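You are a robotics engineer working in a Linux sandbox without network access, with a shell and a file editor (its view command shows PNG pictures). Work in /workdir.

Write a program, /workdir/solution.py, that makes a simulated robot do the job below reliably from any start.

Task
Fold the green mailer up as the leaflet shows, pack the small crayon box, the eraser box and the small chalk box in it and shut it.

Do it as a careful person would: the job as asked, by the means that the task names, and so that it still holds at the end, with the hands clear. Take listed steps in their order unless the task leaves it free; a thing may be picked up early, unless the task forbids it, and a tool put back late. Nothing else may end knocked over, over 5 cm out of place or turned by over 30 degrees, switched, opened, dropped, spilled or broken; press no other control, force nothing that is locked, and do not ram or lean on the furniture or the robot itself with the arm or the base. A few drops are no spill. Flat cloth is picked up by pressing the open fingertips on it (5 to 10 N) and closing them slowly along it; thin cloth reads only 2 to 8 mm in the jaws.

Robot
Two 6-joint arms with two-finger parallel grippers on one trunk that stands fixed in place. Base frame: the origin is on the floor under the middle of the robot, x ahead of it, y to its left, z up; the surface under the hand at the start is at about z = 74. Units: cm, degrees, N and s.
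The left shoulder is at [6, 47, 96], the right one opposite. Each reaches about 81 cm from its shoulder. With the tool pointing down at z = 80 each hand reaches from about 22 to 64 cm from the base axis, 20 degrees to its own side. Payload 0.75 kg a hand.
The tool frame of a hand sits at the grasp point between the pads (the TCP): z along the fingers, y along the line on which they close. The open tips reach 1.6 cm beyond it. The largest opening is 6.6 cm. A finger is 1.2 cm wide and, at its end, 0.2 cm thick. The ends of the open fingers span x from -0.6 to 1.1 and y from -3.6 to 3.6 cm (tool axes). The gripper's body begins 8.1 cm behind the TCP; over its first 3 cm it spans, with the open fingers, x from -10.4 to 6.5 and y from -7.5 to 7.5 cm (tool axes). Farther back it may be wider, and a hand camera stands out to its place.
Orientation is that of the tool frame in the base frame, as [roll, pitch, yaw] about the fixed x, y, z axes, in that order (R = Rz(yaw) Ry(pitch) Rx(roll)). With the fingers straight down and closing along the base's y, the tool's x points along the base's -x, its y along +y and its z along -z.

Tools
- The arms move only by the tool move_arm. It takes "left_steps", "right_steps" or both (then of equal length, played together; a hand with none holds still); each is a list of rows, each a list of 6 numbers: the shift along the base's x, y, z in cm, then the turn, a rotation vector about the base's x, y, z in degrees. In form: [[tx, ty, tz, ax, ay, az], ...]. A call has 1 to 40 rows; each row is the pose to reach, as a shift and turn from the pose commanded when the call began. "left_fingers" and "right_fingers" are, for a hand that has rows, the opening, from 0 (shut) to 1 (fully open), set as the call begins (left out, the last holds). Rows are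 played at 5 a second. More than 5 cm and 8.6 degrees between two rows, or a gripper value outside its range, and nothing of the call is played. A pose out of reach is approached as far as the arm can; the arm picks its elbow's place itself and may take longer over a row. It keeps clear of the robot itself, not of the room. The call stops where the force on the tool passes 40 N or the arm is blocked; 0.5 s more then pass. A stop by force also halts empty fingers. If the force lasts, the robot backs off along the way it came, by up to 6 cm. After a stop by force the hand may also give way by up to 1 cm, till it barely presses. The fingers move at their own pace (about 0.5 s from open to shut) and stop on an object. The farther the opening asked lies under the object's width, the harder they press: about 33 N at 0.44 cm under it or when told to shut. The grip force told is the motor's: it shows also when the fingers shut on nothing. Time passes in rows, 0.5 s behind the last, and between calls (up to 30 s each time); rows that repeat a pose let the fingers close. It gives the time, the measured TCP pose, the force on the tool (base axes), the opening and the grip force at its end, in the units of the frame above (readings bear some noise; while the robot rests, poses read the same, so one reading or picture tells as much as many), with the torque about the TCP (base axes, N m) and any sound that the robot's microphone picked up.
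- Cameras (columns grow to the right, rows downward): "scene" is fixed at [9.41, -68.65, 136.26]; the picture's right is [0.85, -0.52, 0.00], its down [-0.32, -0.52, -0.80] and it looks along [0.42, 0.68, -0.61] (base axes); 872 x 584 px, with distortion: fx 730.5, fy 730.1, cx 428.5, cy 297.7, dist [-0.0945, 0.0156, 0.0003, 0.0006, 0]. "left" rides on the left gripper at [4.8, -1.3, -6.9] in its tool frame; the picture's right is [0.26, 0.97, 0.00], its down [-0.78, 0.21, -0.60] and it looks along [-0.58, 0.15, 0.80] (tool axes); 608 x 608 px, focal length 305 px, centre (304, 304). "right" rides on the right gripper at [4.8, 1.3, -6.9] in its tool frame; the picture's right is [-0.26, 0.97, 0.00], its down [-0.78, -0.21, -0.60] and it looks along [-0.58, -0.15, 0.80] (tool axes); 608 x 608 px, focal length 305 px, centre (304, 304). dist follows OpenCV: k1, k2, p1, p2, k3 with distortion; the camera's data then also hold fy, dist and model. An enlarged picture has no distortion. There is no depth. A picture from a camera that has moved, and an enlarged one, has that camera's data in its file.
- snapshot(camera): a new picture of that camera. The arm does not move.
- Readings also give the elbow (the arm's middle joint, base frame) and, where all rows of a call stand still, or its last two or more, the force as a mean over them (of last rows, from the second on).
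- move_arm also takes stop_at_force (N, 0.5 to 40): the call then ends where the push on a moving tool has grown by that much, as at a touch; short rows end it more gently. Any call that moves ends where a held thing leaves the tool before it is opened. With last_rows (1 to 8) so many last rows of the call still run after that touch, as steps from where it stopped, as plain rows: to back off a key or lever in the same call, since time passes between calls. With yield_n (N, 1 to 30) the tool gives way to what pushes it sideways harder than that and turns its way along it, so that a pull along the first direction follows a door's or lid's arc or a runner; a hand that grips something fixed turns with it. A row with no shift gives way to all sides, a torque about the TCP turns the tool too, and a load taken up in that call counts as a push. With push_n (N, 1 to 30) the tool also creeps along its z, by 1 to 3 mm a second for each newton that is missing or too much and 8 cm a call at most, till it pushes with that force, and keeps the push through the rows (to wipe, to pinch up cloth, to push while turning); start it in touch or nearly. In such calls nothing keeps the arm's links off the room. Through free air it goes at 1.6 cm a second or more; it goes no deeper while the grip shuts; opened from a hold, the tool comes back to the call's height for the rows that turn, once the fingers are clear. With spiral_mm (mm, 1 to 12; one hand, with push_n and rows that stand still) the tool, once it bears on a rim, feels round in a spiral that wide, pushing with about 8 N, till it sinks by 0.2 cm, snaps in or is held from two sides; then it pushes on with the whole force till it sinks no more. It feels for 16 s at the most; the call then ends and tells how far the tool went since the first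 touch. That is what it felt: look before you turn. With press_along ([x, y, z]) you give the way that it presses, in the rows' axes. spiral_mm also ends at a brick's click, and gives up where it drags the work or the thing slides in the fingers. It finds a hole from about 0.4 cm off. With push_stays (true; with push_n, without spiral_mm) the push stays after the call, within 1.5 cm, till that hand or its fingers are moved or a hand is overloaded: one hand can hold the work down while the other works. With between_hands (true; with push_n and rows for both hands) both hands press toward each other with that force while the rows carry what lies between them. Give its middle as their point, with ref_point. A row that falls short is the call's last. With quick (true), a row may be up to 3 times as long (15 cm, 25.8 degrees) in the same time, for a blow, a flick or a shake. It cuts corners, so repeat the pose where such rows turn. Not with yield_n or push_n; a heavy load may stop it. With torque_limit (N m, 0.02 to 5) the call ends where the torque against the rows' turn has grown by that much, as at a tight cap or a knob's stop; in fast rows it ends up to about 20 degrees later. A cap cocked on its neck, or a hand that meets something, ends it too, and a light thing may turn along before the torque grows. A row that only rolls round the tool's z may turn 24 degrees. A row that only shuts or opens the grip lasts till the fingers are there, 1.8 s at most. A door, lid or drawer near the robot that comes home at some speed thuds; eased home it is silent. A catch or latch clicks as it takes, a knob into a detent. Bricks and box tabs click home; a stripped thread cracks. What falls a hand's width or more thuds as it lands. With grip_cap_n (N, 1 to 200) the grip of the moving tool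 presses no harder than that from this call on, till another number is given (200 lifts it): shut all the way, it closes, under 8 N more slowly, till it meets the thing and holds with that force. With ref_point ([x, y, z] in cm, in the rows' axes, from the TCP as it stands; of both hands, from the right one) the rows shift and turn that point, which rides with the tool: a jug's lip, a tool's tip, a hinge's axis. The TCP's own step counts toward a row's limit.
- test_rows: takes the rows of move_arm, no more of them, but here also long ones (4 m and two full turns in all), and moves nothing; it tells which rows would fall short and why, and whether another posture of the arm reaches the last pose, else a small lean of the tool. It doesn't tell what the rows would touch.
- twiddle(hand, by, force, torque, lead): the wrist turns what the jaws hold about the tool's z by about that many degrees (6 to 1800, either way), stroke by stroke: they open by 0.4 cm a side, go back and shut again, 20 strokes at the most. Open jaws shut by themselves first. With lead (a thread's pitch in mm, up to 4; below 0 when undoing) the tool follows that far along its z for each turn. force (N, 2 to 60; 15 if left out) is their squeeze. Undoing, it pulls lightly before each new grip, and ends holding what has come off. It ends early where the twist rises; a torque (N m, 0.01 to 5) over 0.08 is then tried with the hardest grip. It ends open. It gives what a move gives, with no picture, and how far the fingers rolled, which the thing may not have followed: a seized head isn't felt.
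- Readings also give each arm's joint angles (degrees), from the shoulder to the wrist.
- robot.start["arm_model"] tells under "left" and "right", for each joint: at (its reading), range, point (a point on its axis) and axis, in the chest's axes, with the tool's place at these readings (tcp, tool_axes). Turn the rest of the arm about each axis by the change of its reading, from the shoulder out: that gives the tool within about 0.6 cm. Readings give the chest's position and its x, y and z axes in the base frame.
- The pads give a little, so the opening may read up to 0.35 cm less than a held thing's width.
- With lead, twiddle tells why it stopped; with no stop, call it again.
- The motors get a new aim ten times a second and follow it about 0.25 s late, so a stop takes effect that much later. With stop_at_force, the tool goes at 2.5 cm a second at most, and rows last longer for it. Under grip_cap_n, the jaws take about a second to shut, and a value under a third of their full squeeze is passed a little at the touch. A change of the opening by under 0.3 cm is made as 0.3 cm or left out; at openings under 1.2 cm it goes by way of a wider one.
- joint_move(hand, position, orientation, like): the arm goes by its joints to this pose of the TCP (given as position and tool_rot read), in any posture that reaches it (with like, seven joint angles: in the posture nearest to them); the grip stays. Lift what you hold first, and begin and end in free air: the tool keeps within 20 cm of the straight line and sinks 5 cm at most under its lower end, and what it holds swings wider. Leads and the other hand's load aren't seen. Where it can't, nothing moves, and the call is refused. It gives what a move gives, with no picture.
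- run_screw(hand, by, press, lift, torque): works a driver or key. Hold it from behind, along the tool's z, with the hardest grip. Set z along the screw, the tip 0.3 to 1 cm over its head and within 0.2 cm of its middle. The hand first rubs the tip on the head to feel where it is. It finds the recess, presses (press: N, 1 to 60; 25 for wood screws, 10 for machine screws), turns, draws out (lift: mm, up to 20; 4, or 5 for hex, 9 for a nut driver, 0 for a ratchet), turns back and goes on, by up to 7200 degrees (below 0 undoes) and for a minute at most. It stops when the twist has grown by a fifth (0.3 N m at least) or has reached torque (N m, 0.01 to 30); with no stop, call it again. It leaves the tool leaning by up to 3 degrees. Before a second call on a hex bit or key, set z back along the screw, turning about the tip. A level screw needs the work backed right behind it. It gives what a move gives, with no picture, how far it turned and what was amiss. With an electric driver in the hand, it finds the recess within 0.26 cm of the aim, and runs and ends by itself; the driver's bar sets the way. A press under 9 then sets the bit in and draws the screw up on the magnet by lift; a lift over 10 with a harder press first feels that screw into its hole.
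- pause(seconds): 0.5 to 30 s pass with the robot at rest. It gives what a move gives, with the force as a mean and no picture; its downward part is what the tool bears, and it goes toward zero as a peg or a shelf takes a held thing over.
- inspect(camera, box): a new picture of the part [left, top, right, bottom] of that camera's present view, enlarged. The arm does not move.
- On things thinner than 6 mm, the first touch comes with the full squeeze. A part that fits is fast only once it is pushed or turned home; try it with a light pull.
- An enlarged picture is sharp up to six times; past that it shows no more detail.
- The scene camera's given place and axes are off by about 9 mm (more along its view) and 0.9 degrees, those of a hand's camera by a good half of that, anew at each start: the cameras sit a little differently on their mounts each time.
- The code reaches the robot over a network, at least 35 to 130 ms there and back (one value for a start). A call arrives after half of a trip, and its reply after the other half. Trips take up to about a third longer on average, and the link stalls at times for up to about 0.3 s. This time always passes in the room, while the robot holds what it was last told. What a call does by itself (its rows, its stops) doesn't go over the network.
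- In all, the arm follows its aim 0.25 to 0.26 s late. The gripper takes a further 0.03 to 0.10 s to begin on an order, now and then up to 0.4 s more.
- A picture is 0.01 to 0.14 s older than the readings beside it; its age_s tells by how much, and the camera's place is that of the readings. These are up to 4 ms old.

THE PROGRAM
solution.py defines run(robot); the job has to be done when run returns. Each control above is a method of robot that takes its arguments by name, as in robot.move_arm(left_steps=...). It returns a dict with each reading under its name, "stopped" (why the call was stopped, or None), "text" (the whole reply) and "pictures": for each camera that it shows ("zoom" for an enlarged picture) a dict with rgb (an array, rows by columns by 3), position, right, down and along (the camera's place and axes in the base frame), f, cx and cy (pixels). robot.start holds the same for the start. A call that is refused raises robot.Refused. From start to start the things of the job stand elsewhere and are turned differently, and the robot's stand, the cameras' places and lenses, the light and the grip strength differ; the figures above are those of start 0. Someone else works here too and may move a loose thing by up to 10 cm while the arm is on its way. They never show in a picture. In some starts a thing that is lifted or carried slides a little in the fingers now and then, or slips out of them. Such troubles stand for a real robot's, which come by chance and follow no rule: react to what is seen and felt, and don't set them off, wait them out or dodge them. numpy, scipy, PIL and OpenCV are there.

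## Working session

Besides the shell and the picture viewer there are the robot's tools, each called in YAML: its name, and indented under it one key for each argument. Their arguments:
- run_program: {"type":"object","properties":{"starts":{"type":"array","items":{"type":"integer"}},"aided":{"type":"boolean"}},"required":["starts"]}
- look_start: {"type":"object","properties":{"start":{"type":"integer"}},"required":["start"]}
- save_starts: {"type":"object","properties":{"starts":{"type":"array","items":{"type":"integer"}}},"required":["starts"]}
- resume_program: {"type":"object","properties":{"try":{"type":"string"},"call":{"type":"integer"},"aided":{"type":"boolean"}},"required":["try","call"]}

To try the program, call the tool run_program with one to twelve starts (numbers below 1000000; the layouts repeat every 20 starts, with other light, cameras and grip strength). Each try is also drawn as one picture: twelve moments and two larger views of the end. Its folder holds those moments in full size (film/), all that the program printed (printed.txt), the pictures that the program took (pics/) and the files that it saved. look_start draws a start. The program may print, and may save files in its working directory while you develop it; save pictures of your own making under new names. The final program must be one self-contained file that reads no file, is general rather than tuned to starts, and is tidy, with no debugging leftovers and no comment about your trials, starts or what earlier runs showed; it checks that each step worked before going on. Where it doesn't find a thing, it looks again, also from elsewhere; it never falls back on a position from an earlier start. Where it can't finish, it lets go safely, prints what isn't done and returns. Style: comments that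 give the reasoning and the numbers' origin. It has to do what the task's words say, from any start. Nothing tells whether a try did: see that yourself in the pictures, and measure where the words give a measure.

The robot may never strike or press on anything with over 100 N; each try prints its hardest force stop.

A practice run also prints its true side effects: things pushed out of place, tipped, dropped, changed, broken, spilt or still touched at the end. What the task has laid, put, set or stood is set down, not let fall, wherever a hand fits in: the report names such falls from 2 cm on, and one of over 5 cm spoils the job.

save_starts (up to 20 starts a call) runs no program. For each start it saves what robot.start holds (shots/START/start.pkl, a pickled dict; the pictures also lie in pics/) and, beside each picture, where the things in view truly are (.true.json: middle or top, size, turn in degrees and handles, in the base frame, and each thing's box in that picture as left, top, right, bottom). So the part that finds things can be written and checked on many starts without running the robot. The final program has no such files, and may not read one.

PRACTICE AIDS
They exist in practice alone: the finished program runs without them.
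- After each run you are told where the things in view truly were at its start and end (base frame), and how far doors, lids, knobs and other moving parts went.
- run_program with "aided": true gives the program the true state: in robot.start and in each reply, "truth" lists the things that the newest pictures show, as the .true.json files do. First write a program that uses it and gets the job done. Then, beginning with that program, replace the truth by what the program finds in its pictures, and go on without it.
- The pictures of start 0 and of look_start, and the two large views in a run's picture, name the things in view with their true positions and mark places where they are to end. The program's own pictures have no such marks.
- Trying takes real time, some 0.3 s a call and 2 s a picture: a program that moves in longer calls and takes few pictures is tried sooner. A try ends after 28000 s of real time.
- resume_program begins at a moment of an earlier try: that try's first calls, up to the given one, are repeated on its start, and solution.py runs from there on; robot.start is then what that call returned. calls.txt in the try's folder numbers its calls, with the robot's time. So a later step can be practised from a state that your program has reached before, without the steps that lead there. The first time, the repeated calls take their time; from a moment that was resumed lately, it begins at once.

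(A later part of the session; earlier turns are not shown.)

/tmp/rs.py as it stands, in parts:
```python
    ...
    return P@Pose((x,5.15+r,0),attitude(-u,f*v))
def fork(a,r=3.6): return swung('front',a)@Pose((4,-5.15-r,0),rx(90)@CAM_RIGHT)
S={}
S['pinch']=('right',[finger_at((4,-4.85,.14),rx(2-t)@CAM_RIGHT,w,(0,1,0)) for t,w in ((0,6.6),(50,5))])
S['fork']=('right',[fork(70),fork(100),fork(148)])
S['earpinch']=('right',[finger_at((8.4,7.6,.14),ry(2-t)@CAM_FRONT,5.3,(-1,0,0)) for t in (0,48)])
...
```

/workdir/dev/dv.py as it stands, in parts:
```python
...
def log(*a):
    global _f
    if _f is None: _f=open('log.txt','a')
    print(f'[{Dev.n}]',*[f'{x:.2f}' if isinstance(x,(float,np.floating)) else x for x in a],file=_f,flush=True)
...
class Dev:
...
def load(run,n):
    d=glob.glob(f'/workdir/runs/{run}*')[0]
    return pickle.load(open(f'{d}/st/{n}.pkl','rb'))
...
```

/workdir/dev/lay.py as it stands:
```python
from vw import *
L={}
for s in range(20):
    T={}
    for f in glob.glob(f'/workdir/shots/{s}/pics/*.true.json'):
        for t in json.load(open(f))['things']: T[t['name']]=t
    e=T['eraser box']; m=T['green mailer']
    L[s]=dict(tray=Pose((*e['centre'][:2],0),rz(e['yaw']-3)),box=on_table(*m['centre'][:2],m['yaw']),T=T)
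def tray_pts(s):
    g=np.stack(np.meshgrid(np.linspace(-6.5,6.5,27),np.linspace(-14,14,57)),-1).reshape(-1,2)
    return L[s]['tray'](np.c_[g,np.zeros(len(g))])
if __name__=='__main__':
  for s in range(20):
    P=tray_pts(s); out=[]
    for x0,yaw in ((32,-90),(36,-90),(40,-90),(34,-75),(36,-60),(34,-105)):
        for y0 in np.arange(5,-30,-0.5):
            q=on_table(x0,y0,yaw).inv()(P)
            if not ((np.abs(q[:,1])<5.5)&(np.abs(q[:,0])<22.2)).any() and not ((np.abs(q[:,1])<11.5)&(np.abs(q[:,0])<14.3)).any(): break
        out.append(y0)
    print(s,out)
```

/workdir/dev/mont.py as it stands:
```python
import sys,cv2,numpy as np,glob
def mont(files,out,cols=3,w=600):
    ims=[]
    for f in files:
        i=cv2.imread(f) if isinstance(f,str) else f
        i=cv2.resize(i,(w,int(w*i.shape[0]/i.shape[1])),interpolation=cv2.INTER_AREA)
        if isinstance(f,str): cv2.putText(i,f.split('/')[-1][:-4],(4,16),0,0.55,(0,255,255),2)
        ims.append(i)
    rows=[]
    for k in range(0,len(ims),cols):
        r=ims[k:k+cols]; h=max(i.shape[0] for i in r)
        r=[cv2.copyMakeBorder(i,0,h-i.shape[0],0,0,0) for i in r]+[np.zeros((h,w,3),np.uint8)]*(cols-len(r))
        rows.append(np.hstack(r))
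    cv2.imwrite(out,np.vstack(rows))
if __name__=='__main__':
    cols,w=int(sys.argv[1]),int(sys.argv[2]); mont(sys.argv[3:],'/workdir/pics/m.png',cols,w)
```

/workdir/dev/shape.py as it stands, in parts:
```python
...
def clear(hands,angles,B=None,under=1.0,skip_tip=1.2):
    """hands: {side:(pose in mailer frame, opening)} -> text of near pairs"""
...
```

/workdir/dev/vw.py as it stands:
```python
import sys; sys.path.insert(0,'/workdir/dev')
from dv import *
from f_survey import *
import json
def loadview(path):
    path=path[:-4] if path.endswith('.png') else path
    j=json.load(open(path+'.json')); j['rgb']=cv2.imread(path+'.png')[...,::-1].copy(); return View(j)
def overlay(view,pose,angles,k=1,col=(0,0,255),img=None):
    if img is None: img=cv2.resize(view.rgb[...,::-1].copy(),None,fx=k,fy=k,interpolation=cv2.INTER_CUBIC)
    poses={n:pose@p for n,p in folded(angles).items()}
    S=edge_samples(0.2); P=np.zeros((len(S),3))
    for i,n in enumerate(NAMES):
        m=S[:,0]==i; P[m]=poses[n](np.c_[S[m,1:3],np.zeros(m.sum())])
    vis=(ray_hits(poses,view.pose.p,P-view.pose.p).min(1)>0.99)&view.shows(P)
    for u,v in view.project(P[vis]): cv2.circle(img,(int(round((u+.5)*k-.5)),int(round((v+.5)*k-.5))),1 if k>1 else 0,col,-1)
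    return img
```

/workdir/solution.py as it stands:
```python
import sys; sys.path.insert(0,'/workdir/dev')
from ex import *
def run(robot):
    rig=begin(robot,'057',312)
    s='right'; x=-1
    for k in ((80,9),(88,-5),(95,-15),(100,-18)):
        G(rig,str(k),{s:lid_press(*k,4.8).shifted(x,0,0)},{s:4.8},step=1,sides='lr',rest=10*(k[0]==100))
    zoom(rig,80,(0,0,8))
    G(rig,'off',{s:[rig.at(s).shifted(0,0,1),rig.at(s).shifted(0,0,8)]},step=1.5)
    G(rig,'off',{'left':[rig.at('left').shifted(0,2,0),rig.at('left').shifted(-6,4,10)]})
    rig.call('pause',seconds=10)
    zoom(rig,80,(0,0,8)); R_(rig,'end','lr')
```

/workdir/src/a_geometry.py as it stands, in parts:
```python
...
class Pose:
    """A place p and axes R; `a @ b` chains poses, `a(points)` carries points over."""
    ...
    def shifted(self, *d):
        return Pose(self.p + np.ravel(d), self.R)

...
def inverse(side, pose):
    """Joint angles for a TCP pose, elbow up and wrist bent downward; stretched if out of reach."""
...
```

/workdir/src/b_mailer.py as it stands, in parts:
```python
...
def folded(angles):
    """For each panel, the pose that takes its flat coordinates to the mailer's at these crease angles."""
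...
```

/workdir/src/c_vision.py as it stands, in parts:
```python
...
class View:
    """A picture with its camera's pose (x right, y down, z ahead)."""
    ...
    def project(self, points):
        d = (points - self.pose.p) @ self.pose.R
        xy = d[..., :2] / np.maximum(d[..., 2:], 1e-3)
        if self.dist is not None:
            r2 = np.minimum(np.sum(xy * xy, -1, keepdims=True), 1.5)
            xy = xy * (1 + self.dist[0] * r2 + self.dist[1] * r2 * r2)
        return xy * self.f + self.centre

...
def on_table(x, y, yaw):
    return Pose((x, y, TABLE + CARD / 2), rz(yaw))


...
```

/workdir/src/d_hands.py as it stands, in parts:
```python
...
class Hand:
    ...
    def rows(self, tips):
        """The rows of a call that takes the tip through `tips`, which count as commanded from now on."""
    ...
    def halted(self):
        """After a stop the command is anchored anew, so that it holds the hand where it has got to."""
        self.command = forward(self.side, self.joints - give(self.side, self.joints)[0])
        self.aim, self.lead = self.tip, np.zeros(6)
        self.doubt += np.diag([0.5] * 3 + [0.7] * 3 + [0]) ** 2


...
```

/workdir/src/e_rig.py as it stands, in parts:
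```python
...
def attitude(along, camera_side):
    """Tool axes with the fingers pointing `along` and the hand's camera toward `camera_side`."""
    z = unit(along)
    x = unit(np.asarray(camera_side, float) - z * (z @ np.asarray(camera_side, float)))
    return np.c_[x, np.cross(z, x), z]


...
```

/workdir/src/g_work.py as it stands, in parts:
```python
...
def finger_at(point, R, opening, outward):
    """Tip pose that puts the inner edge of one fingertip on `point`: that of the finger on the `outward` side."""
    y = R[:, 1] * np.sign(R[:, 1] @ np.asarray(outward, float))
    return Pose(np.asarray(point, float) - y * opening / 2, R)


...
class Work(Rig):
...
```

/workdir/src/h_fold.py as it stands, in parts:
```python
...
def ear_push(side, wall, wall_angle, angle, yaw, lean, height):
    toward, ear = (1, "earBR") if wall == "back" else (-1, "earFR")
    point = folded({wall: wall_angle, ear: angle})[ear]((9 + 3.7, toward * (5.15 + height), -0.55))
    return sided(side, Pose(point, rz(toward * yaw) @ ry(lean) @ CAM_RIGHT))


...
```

```bash
cd /workdir; cat > /tmp/rs2.py <<'E'
from ex import *
from shape import reach, clear
def earfork(a,e,psi=25,x=11.2,r=2.8,f=1):
    P=folded({'back':a,'earBR':e})['earBR']
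    u=vec(cos(psi),sin(psi),0); v=vec(sin(psi),-cos(psi),0)
    return P@Pose((x,5.15+r,0),attitude(-u,f*v))
def q(s,B,p): return inverse(s,on_table(*B)@p@NOMINAL_TIP.inv()).round()
for psi in (15,25,35):
  for k in ((90,0),(98,0),(98,-10),(105,0),(105,10),(105,-10)):
    print(psi,k,[q('right',(33,-20.3,y),earfork(*k,psi))[5] for y in (-90,-84,-78)],clear({'right':(earfork(*k,psi),0.2)},{'front':86,'back':k[0],'earBR':k[1]},under=0.6))
for a in (45,50,55): print(a,clear({'right':(earfork(a,0,47,11.3,3,-1),3)},{'front':86,'back':a},under=1.5))
for wall,(lean,height,path) in EAR_PATHS.items():
    for s in SIDE: print(wall,s,[tuple(q(s,(33,-20.3,-90),ear_push(s,wall,82,*k,lean,height))[3:]) for k in path])
E
dev/py /tmp/rs2.py | sed 's/np.float64//g; s/[()]//g; s/\.0//g'; dev/lg 200 036 | head -14; cat runs/031*/solution.py
```

```text
15 90, 0 [-167, -162, -158] r.f-1-earBR:0.1 r.f+1-earBR:0.1 r.cam-table:-0.6
15 98, 0 [-178, -172, -168] r.f-1-earBR:0.1 r.f+1-earBR:0.1 r.cam-table:-0.9
15 98, -10 [-171, -166, -163] r.f-1-earBR:0.1 r.f+1-earBR:0.1 r.cam-table:-0.6
15 105, 0 [173, 179, -176] r.f-1-earBR:0.1 r.f+1-earBR:0.1 r.cam-table:-1.2
15 105, 10 [165, 171, 177] r.f-1-earBR:0.1 r.f+1-earBR:0.1 r.rail-table:0.7 r.cam-table:-1.8
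15 105, -10 [-179, -175, -171] r.f-1-earBR:0.1 r.f+1-earBR:0.1 r.cam-table:-0.6
25 90, 0 [-162, -158, -154] r.f-1-earBR:0.1 r.f+1-earBR:0.1
25 98, 0 [-174, -169, -165] r.f-1-earBR:0.1 r.f+1-earBR:0.1 r.cam-table:1
25 98, -10 [-168, -164, -160] r.f-1-earBR:0.1 r.f+1-earBR:0.1
25 105, 0 [175, -179, -175] r.f-1-earBR:0.1 r.f+1-earBR:0.1 r.cam-table:0.7
25 105, 10 [167, 173, 179] r.f-1-earBR:0.1 r.f+1-earBR:0.1 r.cam-table:0.1
25 105, -10 [-177, -173, -169] r.f-1-earBR:0.1 r.f+1-earBR:0.1
35 90, 0 [-156, -152, -148] r.f-1-earBR:0.1 r.f+1-earBR:0.1
35 98, 0 [-169, -164, -160] r.f-1-earBR:0.1 r.f+1-earBR:0.1
35 98, -10 [-163, -160, -157] r.f-1-earBR:0.1 r.f+1-earBR:0.1
35 105, 0 [179, -176, -172] r.f-1-earBR:0.1 r.f+1-earBR:0.1
35 105, 10 [171, 177, -178] r.f-1-earBR:0.1 r.f+1-earBR:0.1
35 105, -10 [-174, -170, -167] r.f-1-earBR:0.1 r.f+1-earBR:0.1
45 r.f-1-earBR:1.5 r.f+1-earBR:1.5 r.c+1-table:1.1 r.rail-table:0.3 r.cam-wingR:0.7 r.d405-table:1.3
50 r.f-1-earBR:1.5 r.f+1-earBR:1.5 r.c+1-table:1.8 r.rail-table:1.2 r.cam-wingR:0.7 r.d405-table:1.6
55 r.f-1-earBR:1.5 r.f+1-earBR:1.5 r.cam-wingR:0.7 r.d405-table:2
back left [62, 48, -98, 65, 46, -102, 72, 38, -105, 79, 26, -102, 80, 20, -96, 76, 14, -88]
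back right [55, 63, -148, 55, 63, -150, 62, 58, -154, 78, 52, -159, 89, 49, -162, 100, 47, -164]
front left [15, 22, -24, 17, 23, -28, 23, 29, -39, 23, 37, -44, 21, 39, -41, 20, 41, -38]
front right [90, 27, -154, 83, 28, -149, 70, 31, -139, 64, 33, -133, 66, 31, -131, 68, 30, -131]
036_start2
[154] look 95 195 moved [0.02 0.11] -0.37 to [36.3 -13.74] -87.48 {'front': (88, (0.4)), 'back': (80, (5.0))}
[158] hold r e[-0.3 0.5 0.6] t1 F[6 -1 17] w0.18 g33 (36.3, -13.5, 74.2, -87.0, 0) front=84 back=78 earFL=-5 earFR=-5
[161] pushed l e[0.1 -0.1 -0] t0 F[-4 -2 3] w0.0 g26 | r e[-0.4 0.4 0.6] t1 F[2 -0 13] w0.18 g33 (36.4, -13.5, 74.2, -87.0, 0) front=84 back=75 earFL=-5 earBL=129 earFR=-5
[162] back l e[0 0 0] t0 F[3 3 -3] w0.0 g26 | r e[-0.4 0.4 0.6] t1 F[3 0 12] w0.18 g33 (36.4, -13.5, 74.2, -87.0, 0) front=84 back=75 earBL=74 earFR=-5
[164] pushed l e[-0.2 0.2 0] t0 F[-6 -2 1] w0.0 g25 | r e[-0.4 0.4 0.6] t1 F[2 -1 13] w0.18 g33 (36.4, -13.5, 74.2, -87.0, 0) front=84 back=75 earFL=138 earBL=74 earFR=-5
[165] back l e[0 0 0] t0 F[4 2 -3] w0.0 g26 | r e[-0.4 0.4 0.6] t1 F[1 0 13] w0.18 g33 (36.4, -13.5, 74.2, -87.0, 0) front=84 back=75 earFL=78 earBL=74 earFR=-5
[169] look 103 203 moved [0.09 0.16] -0.45 to [36.47 -13.82] -87.93 {'front': (88, (0.5)), 'back': (82, (3.1))}
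[173] hold l e[0.1 0.3 0.6] t1 F[5 4 0] w0.18 g32 (36.5, -13.7, 74.3, -88.0, 1) front=84 back=74 earFL=78 earBL=74 earFR=-5
[175] pushed l e[0.2 -0.3 0.6] t1 F[2 2 -1] w0.18 g33 | r e[-0.1 -0.1 -0] t0 F[-0 2 -2] w0.0 g26 (35.9, -13.8, 74.2, -88.0, 0) front=84 back=74 earFL=78 earBL=74 earFR=-5 earBR=134
[176] back l e[0.1 -0.3 0.7] t1 F[2 2 -0] w0.18 g32 | r e[0 0 0] t0 F[0 -0 -4] w0.0 g26 (35.9, -13.8, 74.2, -88.0, 0) front=84 back=74 earFL=78 earBL=74 earBR=77
[178] pushed l e[-0.1 0.1 0.6] t1 F[-1 0 -1] w0.18 g33 | r e[0.1 0.1 -0] t0 F[3 -2 2] w0.0 g26 (36.3, -13.5, 74.2, -87.0, 0) front=84 back=74 earFL=78 earBL=74 earFR=136 earBR=77
[179] back l e[-0 -0 0.7] t1 F[-1 1 -1] w0.18 g33 | r e[0 0 0] t0 F[1 -1 -3] w0.0 g26 (36.2, -13.6, 74.2, -87.0, 1) front=84 back=74 earFL=78 earBL=74 earFR=78 earBR=77
[180] [19.62 17.21 131.35 11.15 28.24 -145]
import sys; sys.path.insert(0,'/workdir/dev')
from ex import *
def earfork(a,e,psi=25,x=11.2,r=2.8,f=1):
    P=folded({'back':a,'earBR':e})['earBR']
    u=vec(cos(psi),sin(psi),0); v=vec(sin(psi),-cos(psi),0)
    return P@Pose((x,5.15+r,0),attitude(-u,f*v))
def run(robot):
    rig=begin(robot,'030',138)
    rig.go({'right':earfork(75,0)})
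    rig.go({'right':[earfork(75,0),earfork(62,0),earfork(62,0)@Pose((0,0,-6))]},fingers={'right':3},step=2,free=True); R_(rig,'out')
    sync(rig); a=rig.angles['back']
    G=lambda a,e: earfork(a,e,47,11.3,3.0,-1)
    pre=G(a,0)@Pose((0,0,-6))
    mid=Pose(pre.p+(2,0,2),pre.R@rz(-90))
    log(rig.hands['right'].joints,rig.hands['right'].joints_for(rig.box@mid),rig.hands['right'].joints_for(rig.box@pre))
    if abs(rig.hands['right'].joints_for(rig.box@mid)[5])>90: mid=Pose(mid.p,pre.R@rz(90))
    rig.go({'right':[mid,pre]},free=True); rig.look(['right'],{'back':8,'earBR':10}); R_(rig,'look')
    rig.go({'right':G(a,0)},step=2,free=True)
    rig.go({'right':G(a,0)},fingers={'right':0},rest=3); R_(rig,'grip')
    rig.go({'right':[G(90,0),G(120,-10),G(142,-22)]}); R_(rig,'over'); zoom(rig)
    rig.call('pause',seconds=6); R_(rig,'held')
    rig.go({'right':[G(120,-10),G(100,0)]})
    rig.go({'right':[G(100,0),G(83,0),G(83,0)@Pose((0,0,-6))]},fingers={'right':3},step=2,free=True); R_(rig,'out')
    sync(rig)
    H=Pose((-14,0,CARD/2),ry(-20)@CAM_RIGHT)
    rig.go({'left':H.shifted(-1,0,8)},fingers={'left':6.6},free=True); rig.look(['left'],{'back':8,'front':8})
    rig.go({'left':H.shifted(0,0,1)},free=True)
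    rig.go({'left':H.shifted(0,0,-1.0)},step=1); R_(rig,'hold','l')
    sync(rig)
    lean=ry(40)@CAM_RIGHT
    def push(name,e,yaw):
        s=1 if 'B' in name else -1
        P=folded({**rig.angles,name:e})[name]
        return Pose(P((12.3,s*8.3,-0.5)),rz(yaw)@lean)
    p=push('earBR',-35,0)
    up=Pose((19,2,10),lean)
    log(rig.hands['right'].joints,rig.hands['right'].joints_for(rig.box@up))
    mid=Pose((19,2,12),ry(40)@CAM_BACK); m2=Pose((19,2,12),ry(40)@CAM_FRONT)
    log(rig.hands['right'].joints_for(rig.box@mid),rig.hands['right'].joints_for(rig.box@m2))
    rig.go({'right':[m2,up,p.shifted(5,0,3),p]},fingers={'right':0},free=True); R_(rig,'pre')
    rig.go({'right':[push('earBR',e,y) for e,y in ((0,0),(30,0),(60,-10),(90,-25),(115,-35),(138,-45))]},step=1.5); R_(rig,'pushed','lr'); zoom(rig)
    rig.call('pause',seconds=4)
    rig.go({'right':[push('earBR',e,y) for e,y in ((110,-35),(85,-25),(55,-10))]},step=1.5,free=True); R_(rig,'back','lr')
    p=push('earFR',-35,0)
    rig.go({'right':[rig.at('right').shifted(2,0,5),p.shifted(0,0,5),p]},free=True)
    rig.go({'right':[push('earFR',e,y) for e,y in ((0,0),(30,0),(60,-5),(90,-10),(115,-15),(138,-15))]},step=1.5); R_(rig,'pushed','lr')
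    rig.call('pause',seconds=4)
    rig.go({'right':[push('earFR',e,y) for e,y in ((110,-15),(85,-10),(55,-5))]},step=1.5,free=True); R_(rig,'back','lr')
    rig.go({'right':[rig.at('right').shifted(3,0,5),Pose((18.5,-1.5,9),CAM_BACK)]},fingers={'right':6.6},free=True)
    log(rig.hands['right'].joints); tangs(rig); rig.look(['right'],{'earBR':10,'earFR':10}); zoom(rig); R_(rig,'end')
```

```bash
cd /workdir; cat dev/allmap.py dev/top2.py | head -50; ls pics | head -50; dev/lg 170 027 | tail -22; grep -l "meet the robot" runs/*/texts.txt
```

```text
from lay import *
import pickle
from mont import mont
ims=[]
for s in range(20):
    st=pickle.load(open(f'/workdir/shots/{s}/start.pkl','rb')); v=View(st['pictures']['scene'])
    k=3.6; X,Y=np.meshgrid(np.arange(80,10,-1/k),np.arange(42,-58,-1/k),indexing='ij'); P=np.stack([X,Y,np.full_like(X,74.)],-1)
    uv=v.project(P).astype(np.float32); im=cv2.remap(v.rgb[...,::-1].copy(),uv[...,0],uv[...,1],cv2.INTER_LINEAR)
    px=lambda p:np.round(np.c_[(42-p[:,1])*k,(80-p[:,0])*k]).astype(np.int32)
    B=on_table(36,-19,-90)
    for p in PANELS.values(): cv2.polylines(im,[px(B(np.c_[p['outline'],np.zeros(len(p['outline']))]))],True,(0,0,255),1)
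    b=L[s]['box']; cv2.putText(im,f'{s}: {b.p[0]:.0f},{b.p[1]:.0f},{b.yaw:.0f}',(3,14),0,0.5,(0,255,255),2)
    ims.append(im)
mont(ims,'/workdir/pics/m.png',4,360)
from vw import *
from mont import mont
ims=[]
for s in range(20):
    v=loadview(f'/workdir/shots/{s}/pics/000_scene')
    k=3.6
    X,Y=np.meshgrid(np.arange(85,10,-1/k),np.arange(45,-60,-1/k),indexing='ij')
    P=np.stack([X,Y,np.full_like(X,74.1)],-1); uv=v.project(P).astype(np.float32)
    im=cv2.remap(v.rgb[...,::-1].copy(),uv[...,0],uv[...,1],cv2.INTER_LINEAR)
    def px(p): return (int((45-p[1])*k),int((85-p[0])*k))
    T={t['name']:t for t in json.load(open(f'/workdir/shots/{s}/pics/000_scene.true.json'))['things']}
    for c in ('left','right'):
        for t in json.load(open(f'/workdir/shots/{s}/pics/000_{c}.true.json'))['things']: T.setdefault(t['name'],t)
    m=T.get('green mailer')
    if m:
        B=on_table(*m['centre'][:2],m['yaw'])
        for p in PANELS.values():
            cv2.polylines(im,[np.array([px(B((x,y,0))) for x,y in p['outline']])],True,(0,255,255),1)
    t=T.get('supply tray')
    if t:
        B=on_table(*t['centre'][:2],t['yaw']); a,b=t['size'][0]/2,t['size'][1]/2
        cv2.polylines(im,[np.array([px(B((x,y,0))) for x,y in ((a,b),(a,-b),(-a,-b),(-a,b))])],True,(255,0,255),1)
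    for x in (17,36,62): cv2.line(im,px((x,45)),px((x,-60)),(0,0,255),1)
    cv2.line(im,px((10,0)),px((85,0)),(0,0,255),1)
    cv2.putText(im,f"{s}: {m['centre'][:2]} {m['yaw']}" if m else str(s),(4,16),0,0.5,(255,255,0),2)
    ims.append(im)
mont(ims,'/workdir/pics/m.png',4,378)
all_right.png
all_scene.png
lay.png
m.png
rect.png
027_start2
[64] shut a=1.1 g=9.9 w=6.28 r [3.74 -7.64 -0.2] e[-0.26 0.02 0.87] F[7 -9 22] w6.28 ([37.4, -15.0, 74.1], -88.0, 0) front=1
[65] 10 a=11.6 g=7.9 w=6.25 r [3.62 -7.49 0.34] e[-0.38 0.16 0.86] F[6 -7 19] w6.25 ([37.5, -14.8, 74.1], -88.0, 0) front=12
[66] 20 a=22.8 g=8.2 w=6.17 r [3.63 -7.37 0.91] e[-0.37 0.15 0.9] F[5 -6 17] w6.17 ([37.5, -14.8, 74.1], -88.0, 0) front=23
[67] 30 a=31.9 g=6.4 w=5.69 r [3.54 -7.39 1.35] e[-0.46 -0.08 0.84] F[4 -8 17] w5.69 ([37.6, -14.8, 74.1], -88.0, 0) front=32 Router=1
[68] 40 a=40.5 g=9.9 w=5.47 r [3.56 -7.16 1.77] e[-0.44 -0.14 0.79] F[3 -7 14] w5.47 ([37.6, -14.8, 74.1], -88.0, 0) front=40 Router=1
[70] a=40.6 g=9.3 w=5.47
[71] a=18.1 g=8.4 w=5.44
[72] open a=17.9 g=0.1 w=6.52 r [3.39 -7.56 0.81] e[-0.61 0.16 0.86] F[-1 -0 11] w6.52 ([38.1, -14.7, 74.1], -88.0, 0) front=18
[73] back a=17.9 g=0.0 w=6.53 r [3.38 -7.62 0.06] e[-0.62 0.22 0.84] F[0 -1 12] w6.53 ([38.1, -14.7, 74.1], -88.0, 0) front=18
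[74] shut 5.94 a=18.0 g=6.0 w=5.4 r [3.36 -7.16 0.01] e[-0.64 0.35 0.82] F[4 -6 17] w5.4 ([38.0, -14.6, 74.2], -88.0, 0) front=18 Router=1
[75] 20 a=33.3 g=5.0 w=5.36 r [3.36 -7.06 0.74] e[-0.64 0.05 0.86] F[3 -5 16] w5.36 ([38.0, -14.6, 74.1], -88.0, 0) front=33 Router=1
[76] 35 a=48.7 g=7.2 w=5.27 r [3.37 -6.77 1.47] e[-0.63 0.02 0.97] F[2 -5 15] w5.27 ([38.0, -14.6, 74.1], -88.0, 0) front=49 Router=1
[77] 50 a=64.1 g=6.0 w=5.22 r [3.35 -6.32 2.03] e[-0.65 -0.02 1.03] F[2 -4 16] w5.22 ([38.0, -14.6, 74.1], -88.0, 0) front=64 Router=1
[79] a=64.3 g=5.5 w=5.2
[80] a=34.4 g=6.5 w=5.24
[81] open a=34.3 g=0.0 w=6.57 r [3.31 -7.11 0.92] e[-0.69 0.56 0.86] F[-3 4 8] w6.57 ([38.4, -14.5, 74.2], -88.0, 0) front=34 Router=1
[82] back a=34.3 g=0.0 w=6.61 r [3.28 -7.22 0.03] e[-0.72 0.61 0.82] F[-2 1 8] w6.61 ([38.4, -14.5, 74.2], -88.0, 0) front=34 Router=1
[83] shut 5.15 a=44.0 g=4.0 w=4.01 r [3.33 -6.3 0.01] e[-0.67 0.81 0.84] F[2 -3 14] w4.01 ([38.1, -14.5, 74.1], -88.0, 0) front=44
[84] 20 a=68.1 g=6.1 w=3.22 r [3.29 -5.93 0.43] e[-0.71 0.51 0.77] F[1 -3 12] w3.22 ([38.0, -14.5, 74.1], -88.0, 0) front=68
[85] 35 a=98.5 g=3.3 w=1.93 r [3.39 -5.33 0.58] e[-0.61 0.56 0.66] F[1 -0 8] w1.93 ([37.8, -14.6, 74.1], -88.0, 0) front=98
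[86] 50 a=131.1 g=8.5 w=0.29 r [3.65 -5.12 0.16] e[-0.35 0.07 0.4] F[2 -4 8] w0.29 ([37.2, -14.9, 74.1], -87.0, 0) front=131
runs/010_start2/texts.txt
runs/012_start2/texts.txt
runs/023_start2/texts.txt
```

View /workdir/shots/10/pics/000_scene.png

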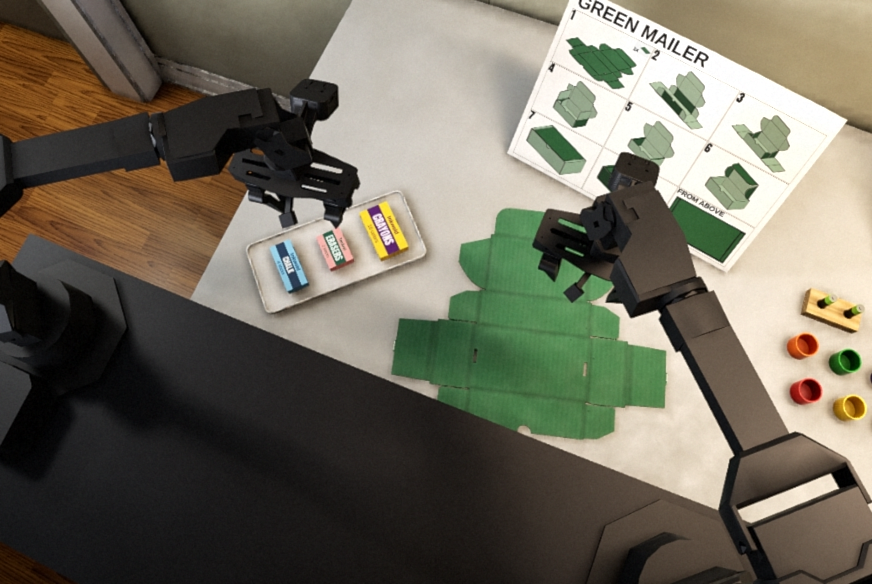

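```bash
cd /workdir; grep -h -B1 -A3 "meet the robot" runs/{010,012,023}*/texts.txt | cut -c1-330 | grep -v "^--$" | head -16; cat > /tmp/lf.py <<'E'
from lay import *
import pickle
from mont import mont
ims=[]
for s in (10,12,13,7,6,11,18,3):
    st=pickle.load(open(f'/workdir/shots/{s}/start.pkl','rb')); v=View(st['pictures']['scene'])
    v.pose=v.pose
    f=Fit([v],L[s]['box'],{},[1e-3]*6,(1,1)); 
    k=5; X,Y=np.meshgrid(np.arange(75,10,-1/k),np.arange(15,-55,-1/k),indexing='ij'); P=np.stack([X,Y,np.full_like(X,74.)],-1)
    uv=v.project(P).astype(np.float32); im=cv2.remap(v.rgb[...,::-1].copy(),uv[...,0],uv[...,1],cv2.INTER_LINEAR)
    px=lambda p:np.round(np.c_[(15-p[:,1])*k,(75-p[:,0])*k]).astype(np.int32)
    B=on_table(32.3,-21,-72)
    for p in PANELS.values(): cv2.polylines(im,[px(B(np.c_[p['outline'],np.zeros(len(p['outline']))]))],True,(0,0,255),1)
    cv2.putText(im,f'{s}: {f.support} {f.agreement:.2f}',(3,14),0,0.5,(0,255,255),2)
    ims.append(im)
mont(ims,'/workdir/pics/m.png',4,350)
E
dev/py /tmp/lf.py
```

```text
right_elbow: [11.3, -35.7, 123.89]
right hand out of reach, approached as far as the arm can: row 18 (row 18: the arm would meet the robot's body; short by 3.4 cm and 0.0 degrees)
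right joints allow a turn about the tool's z of: [0.0, -350.0]
chest position: [-0.01, 0.01, 96.01]
chest axes: [[1.0, 0.0, 0.0001], [0.0, 1.0, -0.0001], [-0.0001, 0.0001, 1.0]]
right_elbow: [14.59, -34.88, 122.71]
right hand out of reach, approached as far as the arm can: row 3 (row 3: the arm would meet the robot's body; short by 0.4 cm and 0.0 degrees)
right joints allow a turn about the tool's z of: [130.0, 0.0]
chest position: [-0.01, -0.0, 96.01]
chest axes: [[1.0, 0.0, 0.0001], [0.0, 1.0, -0.0001], [-0.0001, 0.0001, 1.0]]
right_elbow: [14.59, -34.88, 122.71]
right hand out of reach, approached as far as the arm can: row 1 (row 1: the arm would meet the robot's body; short by 0.4 cm and 0.0 degrees)
right joints allow a turn about the tool's z of: [130.0, 0.0]
chest position: [-0.01, -0.0, 96.01]
chest axes: [[1.0, 0.0, 0.0001], [0.0, 1.0, -0.0001], [-0.0001, 0.0001, 1.0]]
right_elbow: [14.59, -34.88, 122.71]
```

View /workdir/pics/m.png

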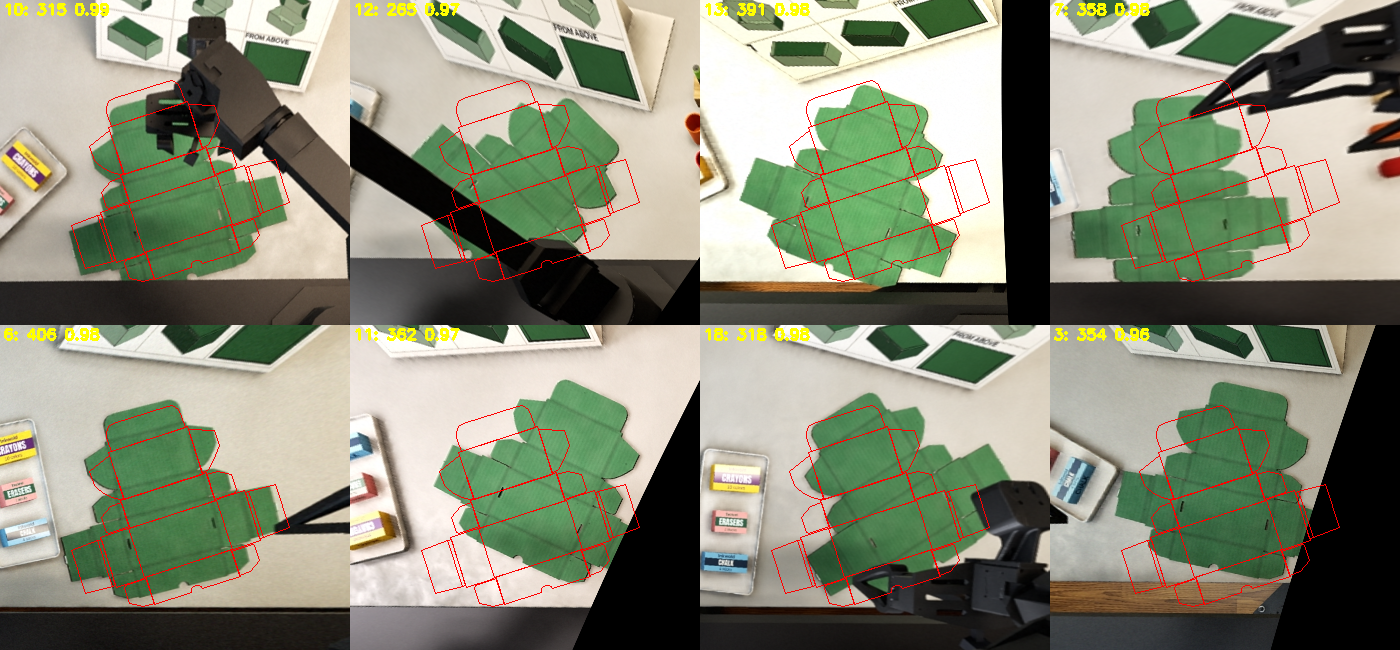

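```bash
cd /workdir; cat > solution.py <<'E'
import sys; sys.path.insert(0,'/workdir/dev')
from ex import *
def run(robot):
    robot=Dev(robot); w=Work(robot); h=w.hands['right']
    for xp in (4,7):
      for x0 in (29,30,31,32,33,34):
        P=on_table(x0,-21,-72)@finger_at((xp,-4.85,.14),rx(2)@CAM_RIGHT,6.6,(0,1,0)).shifted(0,0,-1.1)
        h.halted(); rows=h.rows([P.shifted(3,0,10),P.shifted(0,0,10),P])
        r=robot.test_rows(right_steps=rows)
        log(xp,x0,r['text'][:200].replace('\n',' '))
E
```

```text
(no output)
```

run_program:
  starts: [2]
  aided: true

```text
start 2: the program ran to its end; ended at 2 s after 12 calls; force stops 0; side effects: none; picture: runs/059_start2/film.png
truly, at the start (base frame, cm): green mailer middle [34.3, -12.4, 74.1], turned -92.0 degrees; small crayon box middle [48.3, 23.2, 75.2], turned -99.0 degrees; green mailer inside top [34.7, -12.4, 74.3], turned -92.0 degrees; eraser box middle [39.9, 25.0, 75.2], turned -99.0 degrees; small chalk box middle [32.1, 26.8, 75.2], turned -99.0 degrees; green mailer left front ear middle [26.8, -0.9, 74.1], turned to -0.0 degrees (shut 90.0, open 0.0); green mailer front wall middle [26.3, -12.2, 74.1], turned to 0.0 degrees (shut 90.0, open 0.0); green mailer left outer wall middle [34.7, -0.1, 74.1], turned to -0.0 degrees (shut 90.0, open 0.0); green mailer left wall top middle [34.8, 3.1, 74.1], turned to -0.0 degrees (shut 90.0, open 0.0); green mailer left inner wall middle [34.9, 6.2, 74.1], turned to -0.0 degrees (shut 90.0, open 0.0); green mailer left back ear middle [42.6, -1.4, 74.1], turned to 0.0 degrees (shut 90.0, open 0.0); green mailer back wall middle [42.4, -12.6, 74.1], turned to -0.0 degrees (shut 90.0, open 0.0); green mailer right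 front ear middle [26.1, -23.4, 74.1], turned to -0.0 degrees (shut 90.0, open 0.0); green mailer right outer wall middle [34.0, -24.6, 74.1], turned to -0.0 degrees (shut 90.0, open 0.0); supply tray middle [39.9, 25.0, 74.5], turned -102.0 degrees; green mailer right wall top middle [33.9, -27.9, 74.1], turned to -0.0 degrees (shut 90.0, open 0.0)
truly, at the end (base frame, cm): green mailer middle [34.3, -12.4, 74.1], turned -92.0 degrees; small crayon box middle [48.3, 23.2, 75.2], turned -99.0 degrees; green mailer inside top [34.7, -12.4, 74.3], turned -92.0 degrees; eraser box middle [39.9, 25.0, 75.2], turned -99.0 degrees; small chalk box middle [32.1, 26.8, 75.2], turned -99.0 degrees; green mailer left front ear middle [26.8, -0.9, 74.1], turned to -0.0 degrees (shut 90.0, open 0.0); green mailer front wall middle [26.3, -12.2, 74.1], turned to 0.0 degrees (shut 90.0, open 0.0); green mailer left outer wall middle [34.7, -0.1, 74.1], turned to -0.0 degrees (shut 90.0, open 0.0); green mailer left wall top middle [34.8, 3.1, 74.1], turned to -0.0 degrees (shut 90.0, open 0.0); green mailer left inner wall middle [34.9, 6.2, 74.1], turned to -0.0 degrees (shut 90.0, open 0.0); green mailer left back ear middle [42.6, -1.4, 74.1], turned to 0.0 degrees (shut 90.0, open 0.0); green mailer back wall middle [42.4, -12.6, 74.1], turned to -0.0 degrees (shut 90.0, open 0.0); green mailer right front ear middle [26.1, -23.4, 74.1], turned to -0.0 degrees (shut 90.0, open 0.0); green mailer right outer wall middle [34.0, -24.6, 74.1], turned to -0.0 degrees (shut 90.0, open 0.0); supply tray middle [39.9, 25.0, 74.5], turned -102.0 degrees; green mailer right wall top middle [33.9, -27.9, 74.1], turned to -0.0 degrees (shut 90.0, open 0.0)
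truly, parts that move: green mailer left front ear turns from 90 (shut) to 0 (open) degrees: -0 at the start, -0 to -0 on the way, -0 at the end; green mailer front wall turns from 90 (shut) to 0 (open) degrees: 0 at the start, 0 to 0 on the way, 0 at the end; green mailer left outer wall turns from 90 (shut) to 0 (open) degrees: -0 at the start, -0 to -0 on the way, -0 at the end; green mailer left wall top turns from 90 (shut) to 0 (open) degrees: -0 at the start, -0 to -0 on the way, -0 at the end; green mailer left inner wall turns from 90 (shut) to 0 (open) degrees: -0 at the start, -0 to -0 on the way, -0 at the end; green mailer left back ear turns from 90 (shut) to 0 (open) degrees: 0 at the start, 0 to 0 on the way, 0 at the end; green mailer back wall turns from 90 (shut) to 0 (open) degrees: -0 at the start, -0 to -0 on the way, -0 at the end; green mailer right front ear turns from 90 (shut) to 0 (open) degrees: -0 at the start, -0 to -0 on the way, -0 at the end
```

```bash
cd /workdir; dev/lg 220
```

```text
059_start2
[1] 4 29 right hand would fall short: row 3 (row 3: the arm would meet the robot's body; short by 8.2 cm and 1.0 degrees; no clear posture reaches the last pose from here; it does with the tool turned by [-9.0
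[2] 4 30 right hand would fall short: row 3 (row 3: the arm would meet the robot's body; short by 6.5 cm and 0.0 degrees; no clear posture reaches the last pose from here; it does with the tool turned by [-9.0
[3] 4 31 right hand would fall short: row 3 (row 3: the arm would meet the robot's body; short by 4.5 cm and 0.0 degrees; no clear posture reaches the last pose from here; it does with the tool turned by [-5.0
[4] 4 32 right hand would fall short: row 3 (row 3: the arm would meet the robot's body; short by 1.9 cm and 0.0 degrees; no clear posture reaches the last pose from here; it does with the tool turned by [-13.
[5] 4 33 every row is in reach
[6] 4 34 every row is in reach
[7] 7 29 right hand would fall short: row 3 (row 3: the arm would meet the robot's body; short by 6.6 cm and 0.0 degrees; no clear posture reaches the last pose from here; it does with the tool turned by [-9.0
[8] 7 30 right hand would fall short: row 3 (row 3: the arm would meet the robot's body; short by 4.7 cm and 0.0 degrees; no clear posture reaches the last pose from here; it does with the tool turned by [-5.0
[9] 7 31 right hand would fall short: row 3 (row 3: the arm would meet the robot's body; short by 2.0 cm and 0.0 degrees; no clear posture reaches the last pose from here; it does with the tool turned by [-13.
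[10] 7 32 every row is in reach
[11] 7 33 every row is in reach
[12] 7 34 every row is in reach
```

```bash
cd /workdir; sed -i 's/for B in ((33,-20.3,-90).*$/for B in ((32.5,-20.5,-60),(32.5,-20.5,-66),(32.5,-20.5,-72))))/; s/\[fork(70),/[fork(90),/; s/(4,-5.15-r,0)/(7,-5.15-r,0)/; s/finger_at((4,-4.85/finger_at((7,-4.85/' /tmp/rs.py; dev/py /tmp/rs.py | grep -E "pinch|fork|back[12]|holdr|watch"
```

```text
pinch       q4 24-91 d46 q3 3 q5 87 | q4 23-89 d45 q3 6 q5 84 | q4 23-87 d45 q3 10 q5 81
fork        q4 37-110 d53 q3 3 q5 87 | q4 36-108 d52 q3 7 q5 84 | q4 36-106 d51 q3 10 q5 81
earpinch    q4 46-71 d47 q3 46 q5 45 | q4 44-73 d47 q3 44 q5 48 | q4 42-76 d47 q3 41 q5 50
back1       q4 80-106 d58 q3 54 q5 162 | q4 75-100 d56 q3 57 q5 164 | q4 71-94 d53 q3 61 q5 167
back2       q4 51-101 d55 q3 75 q5 80 | q4 48-96 d53 q3 83 q5 80 | q4 46-91 d51 q3 91 q5 79
watchl      q4 37-37 d45 q3 10 q5 21 | q4 36-36 d44 q3 3 q5 7 | q4 36-36 d44 q3 4 q5 9
holdr       q4 38-49 d30 q3 52 q5 45 | q4 34-45 d28 q3 58 q5 48 | q4 30-41 d26 q3 65 q5 52
watchr      q4 73-73 d43 q3 23 q5 128 | q4 70-70 d40 q3 24 q5 126 | q4 66-66 d37 q3 26 q5 124
```

```bash
cd /workdir; grep -h "STOPPED" runs/*/log.txt | sed 's/^\[[0-9]*\]//; s/[0-9.-]\+/N/g' | sort | uniq -c | sort -rn | cut -c1-260; grep -h "heard" runs/*/texts.txt | sort | uniq -c; dev/lg 200 057; dev/ls 200 058
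```

```text
      4  STOPPED stopped in row N (right hand): the force on the tool passed its limit at N N (the readings are from after the stop); the commanded pose is now the measured one
      3  STOPPED stopped in row N (right hand): the held thing left the tool; the commanded pose is now the measured one
      1  STOPPED stopped in row N (right hand): the force on the tool passed its limit at N N (the readings are from after the stop) (hand on the robot's body); the commanded pose is now the measured one
      1  STOPPED stopped in row N (left hand): the arm was blocked; the commanded pose is now the measured one
      3 heard: click
057_start2
[309] a l e[0.1 0 0.5] t0 F[3 3 -2] w0.0 g26 | r e[0 0.3 0.5] t1 F[-0 0 4] w4.36 g2 (32.9, -11.3, 74.1, -72.0, 0) front=90 back=91 lid=53 tuck=117 earFL=89 earBL=90 outerL=90 topL=94 innerL=85 wingL=9
[310] (72, 24) l e[0.1 0 0.5] t0 F[3 3 -1] w0.0 g25 | r e[-0 -0.1 0.1] t0 F[3 -6 5] w4.37 g3 (32.9, -11.3, 74.1, -72.0, 0) front=90 back=91 lid=67 tuck=109 earFL=89 earBL=90 outerL=90 topL=94 innerL=8
[312] STOPPED stopped in row 7 (right hand): the held thing left the tool; the commanded pose is now the measured one
[312] (80, 9) l e[0 0 0] t0 F[1 1 0] w0.0 g26 | r e[0 0 0] t0 F[1 -1 1] w4.3 g1 (32.9, -11.2, 74.1, -72.0, 0) front=90 back=91 lid=72 tuck=103 earFL=89 earBL=90 outerL=90 topL=94 innerL=85 wingL=90 wi
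058_start2
[313] (80, 9) l e[-0 0 0] t0 F[1 1 0] w0.0 g26 | r e[-0.4 0.3 0.9] t2 F[2 -3 1] w4.81 g0 (32.9, -11.2, 74.1, -72.0, 0) lid=72 tuck=103 wingL=90 wingR=96
[314] (88, -5) l e[-0 -0 -0] t0 F[1 -0 -0] w0.0 g26 | r e[-0.5 0.4 1.1] t2 F[3 -3 3] w4.79 g0 (32.9, -11.2, 74.1, -72.0, 0) lid=72 tuck=103 wingL=90 wingR=96
[315] (95, -15) l e[-0 0 -0] t0 F[0 1 -0] w0.0 g26 | r e[-0.5 0.3 1.1] t2 F[3 -6 3] w4.77 g0 (32.9, -11.2, 74.1, -72.0, 0) lid=80 tuck=98 wingL=90 wingR=96
[316] (100, -18) l e[-0 0 -0] t0 F[0 0 0] w0.0 g25 | r e[-0.5 0.3 1.1] t2 F[3 -6 3] w4.77 g0 (32.9, -11.2, 74.1, -72.0, 0) lid=87 tuck=93 wingL=90 wingR=96
[318] off r e[-0.2 0.4 0.7] t1 F[0 0 -2] w4.81 g0 (32.9, -11.2, 74.1, -72.0, 0) lid=87 tuck=93 wingL=90
[319] off l e[0.5 0.4 1.6] t2 F[6 4 -1] w0.0 g26 (32.9, -11.2, 74.1, -72.0, 0) lid=87 tuck=93 wingL=90 wingR=96
[321] end l e[0.4 0.4 1.7] t2 F[4 3 -2] w0.0 g26 | r e[-0.3 0.6 1.1] t2 F[-1 0 -2] w4.81 g0 (32.9, -11.2, 74.1, -72.0, 0) lid=87 tuck=93 wingL=90 wingR=96
```

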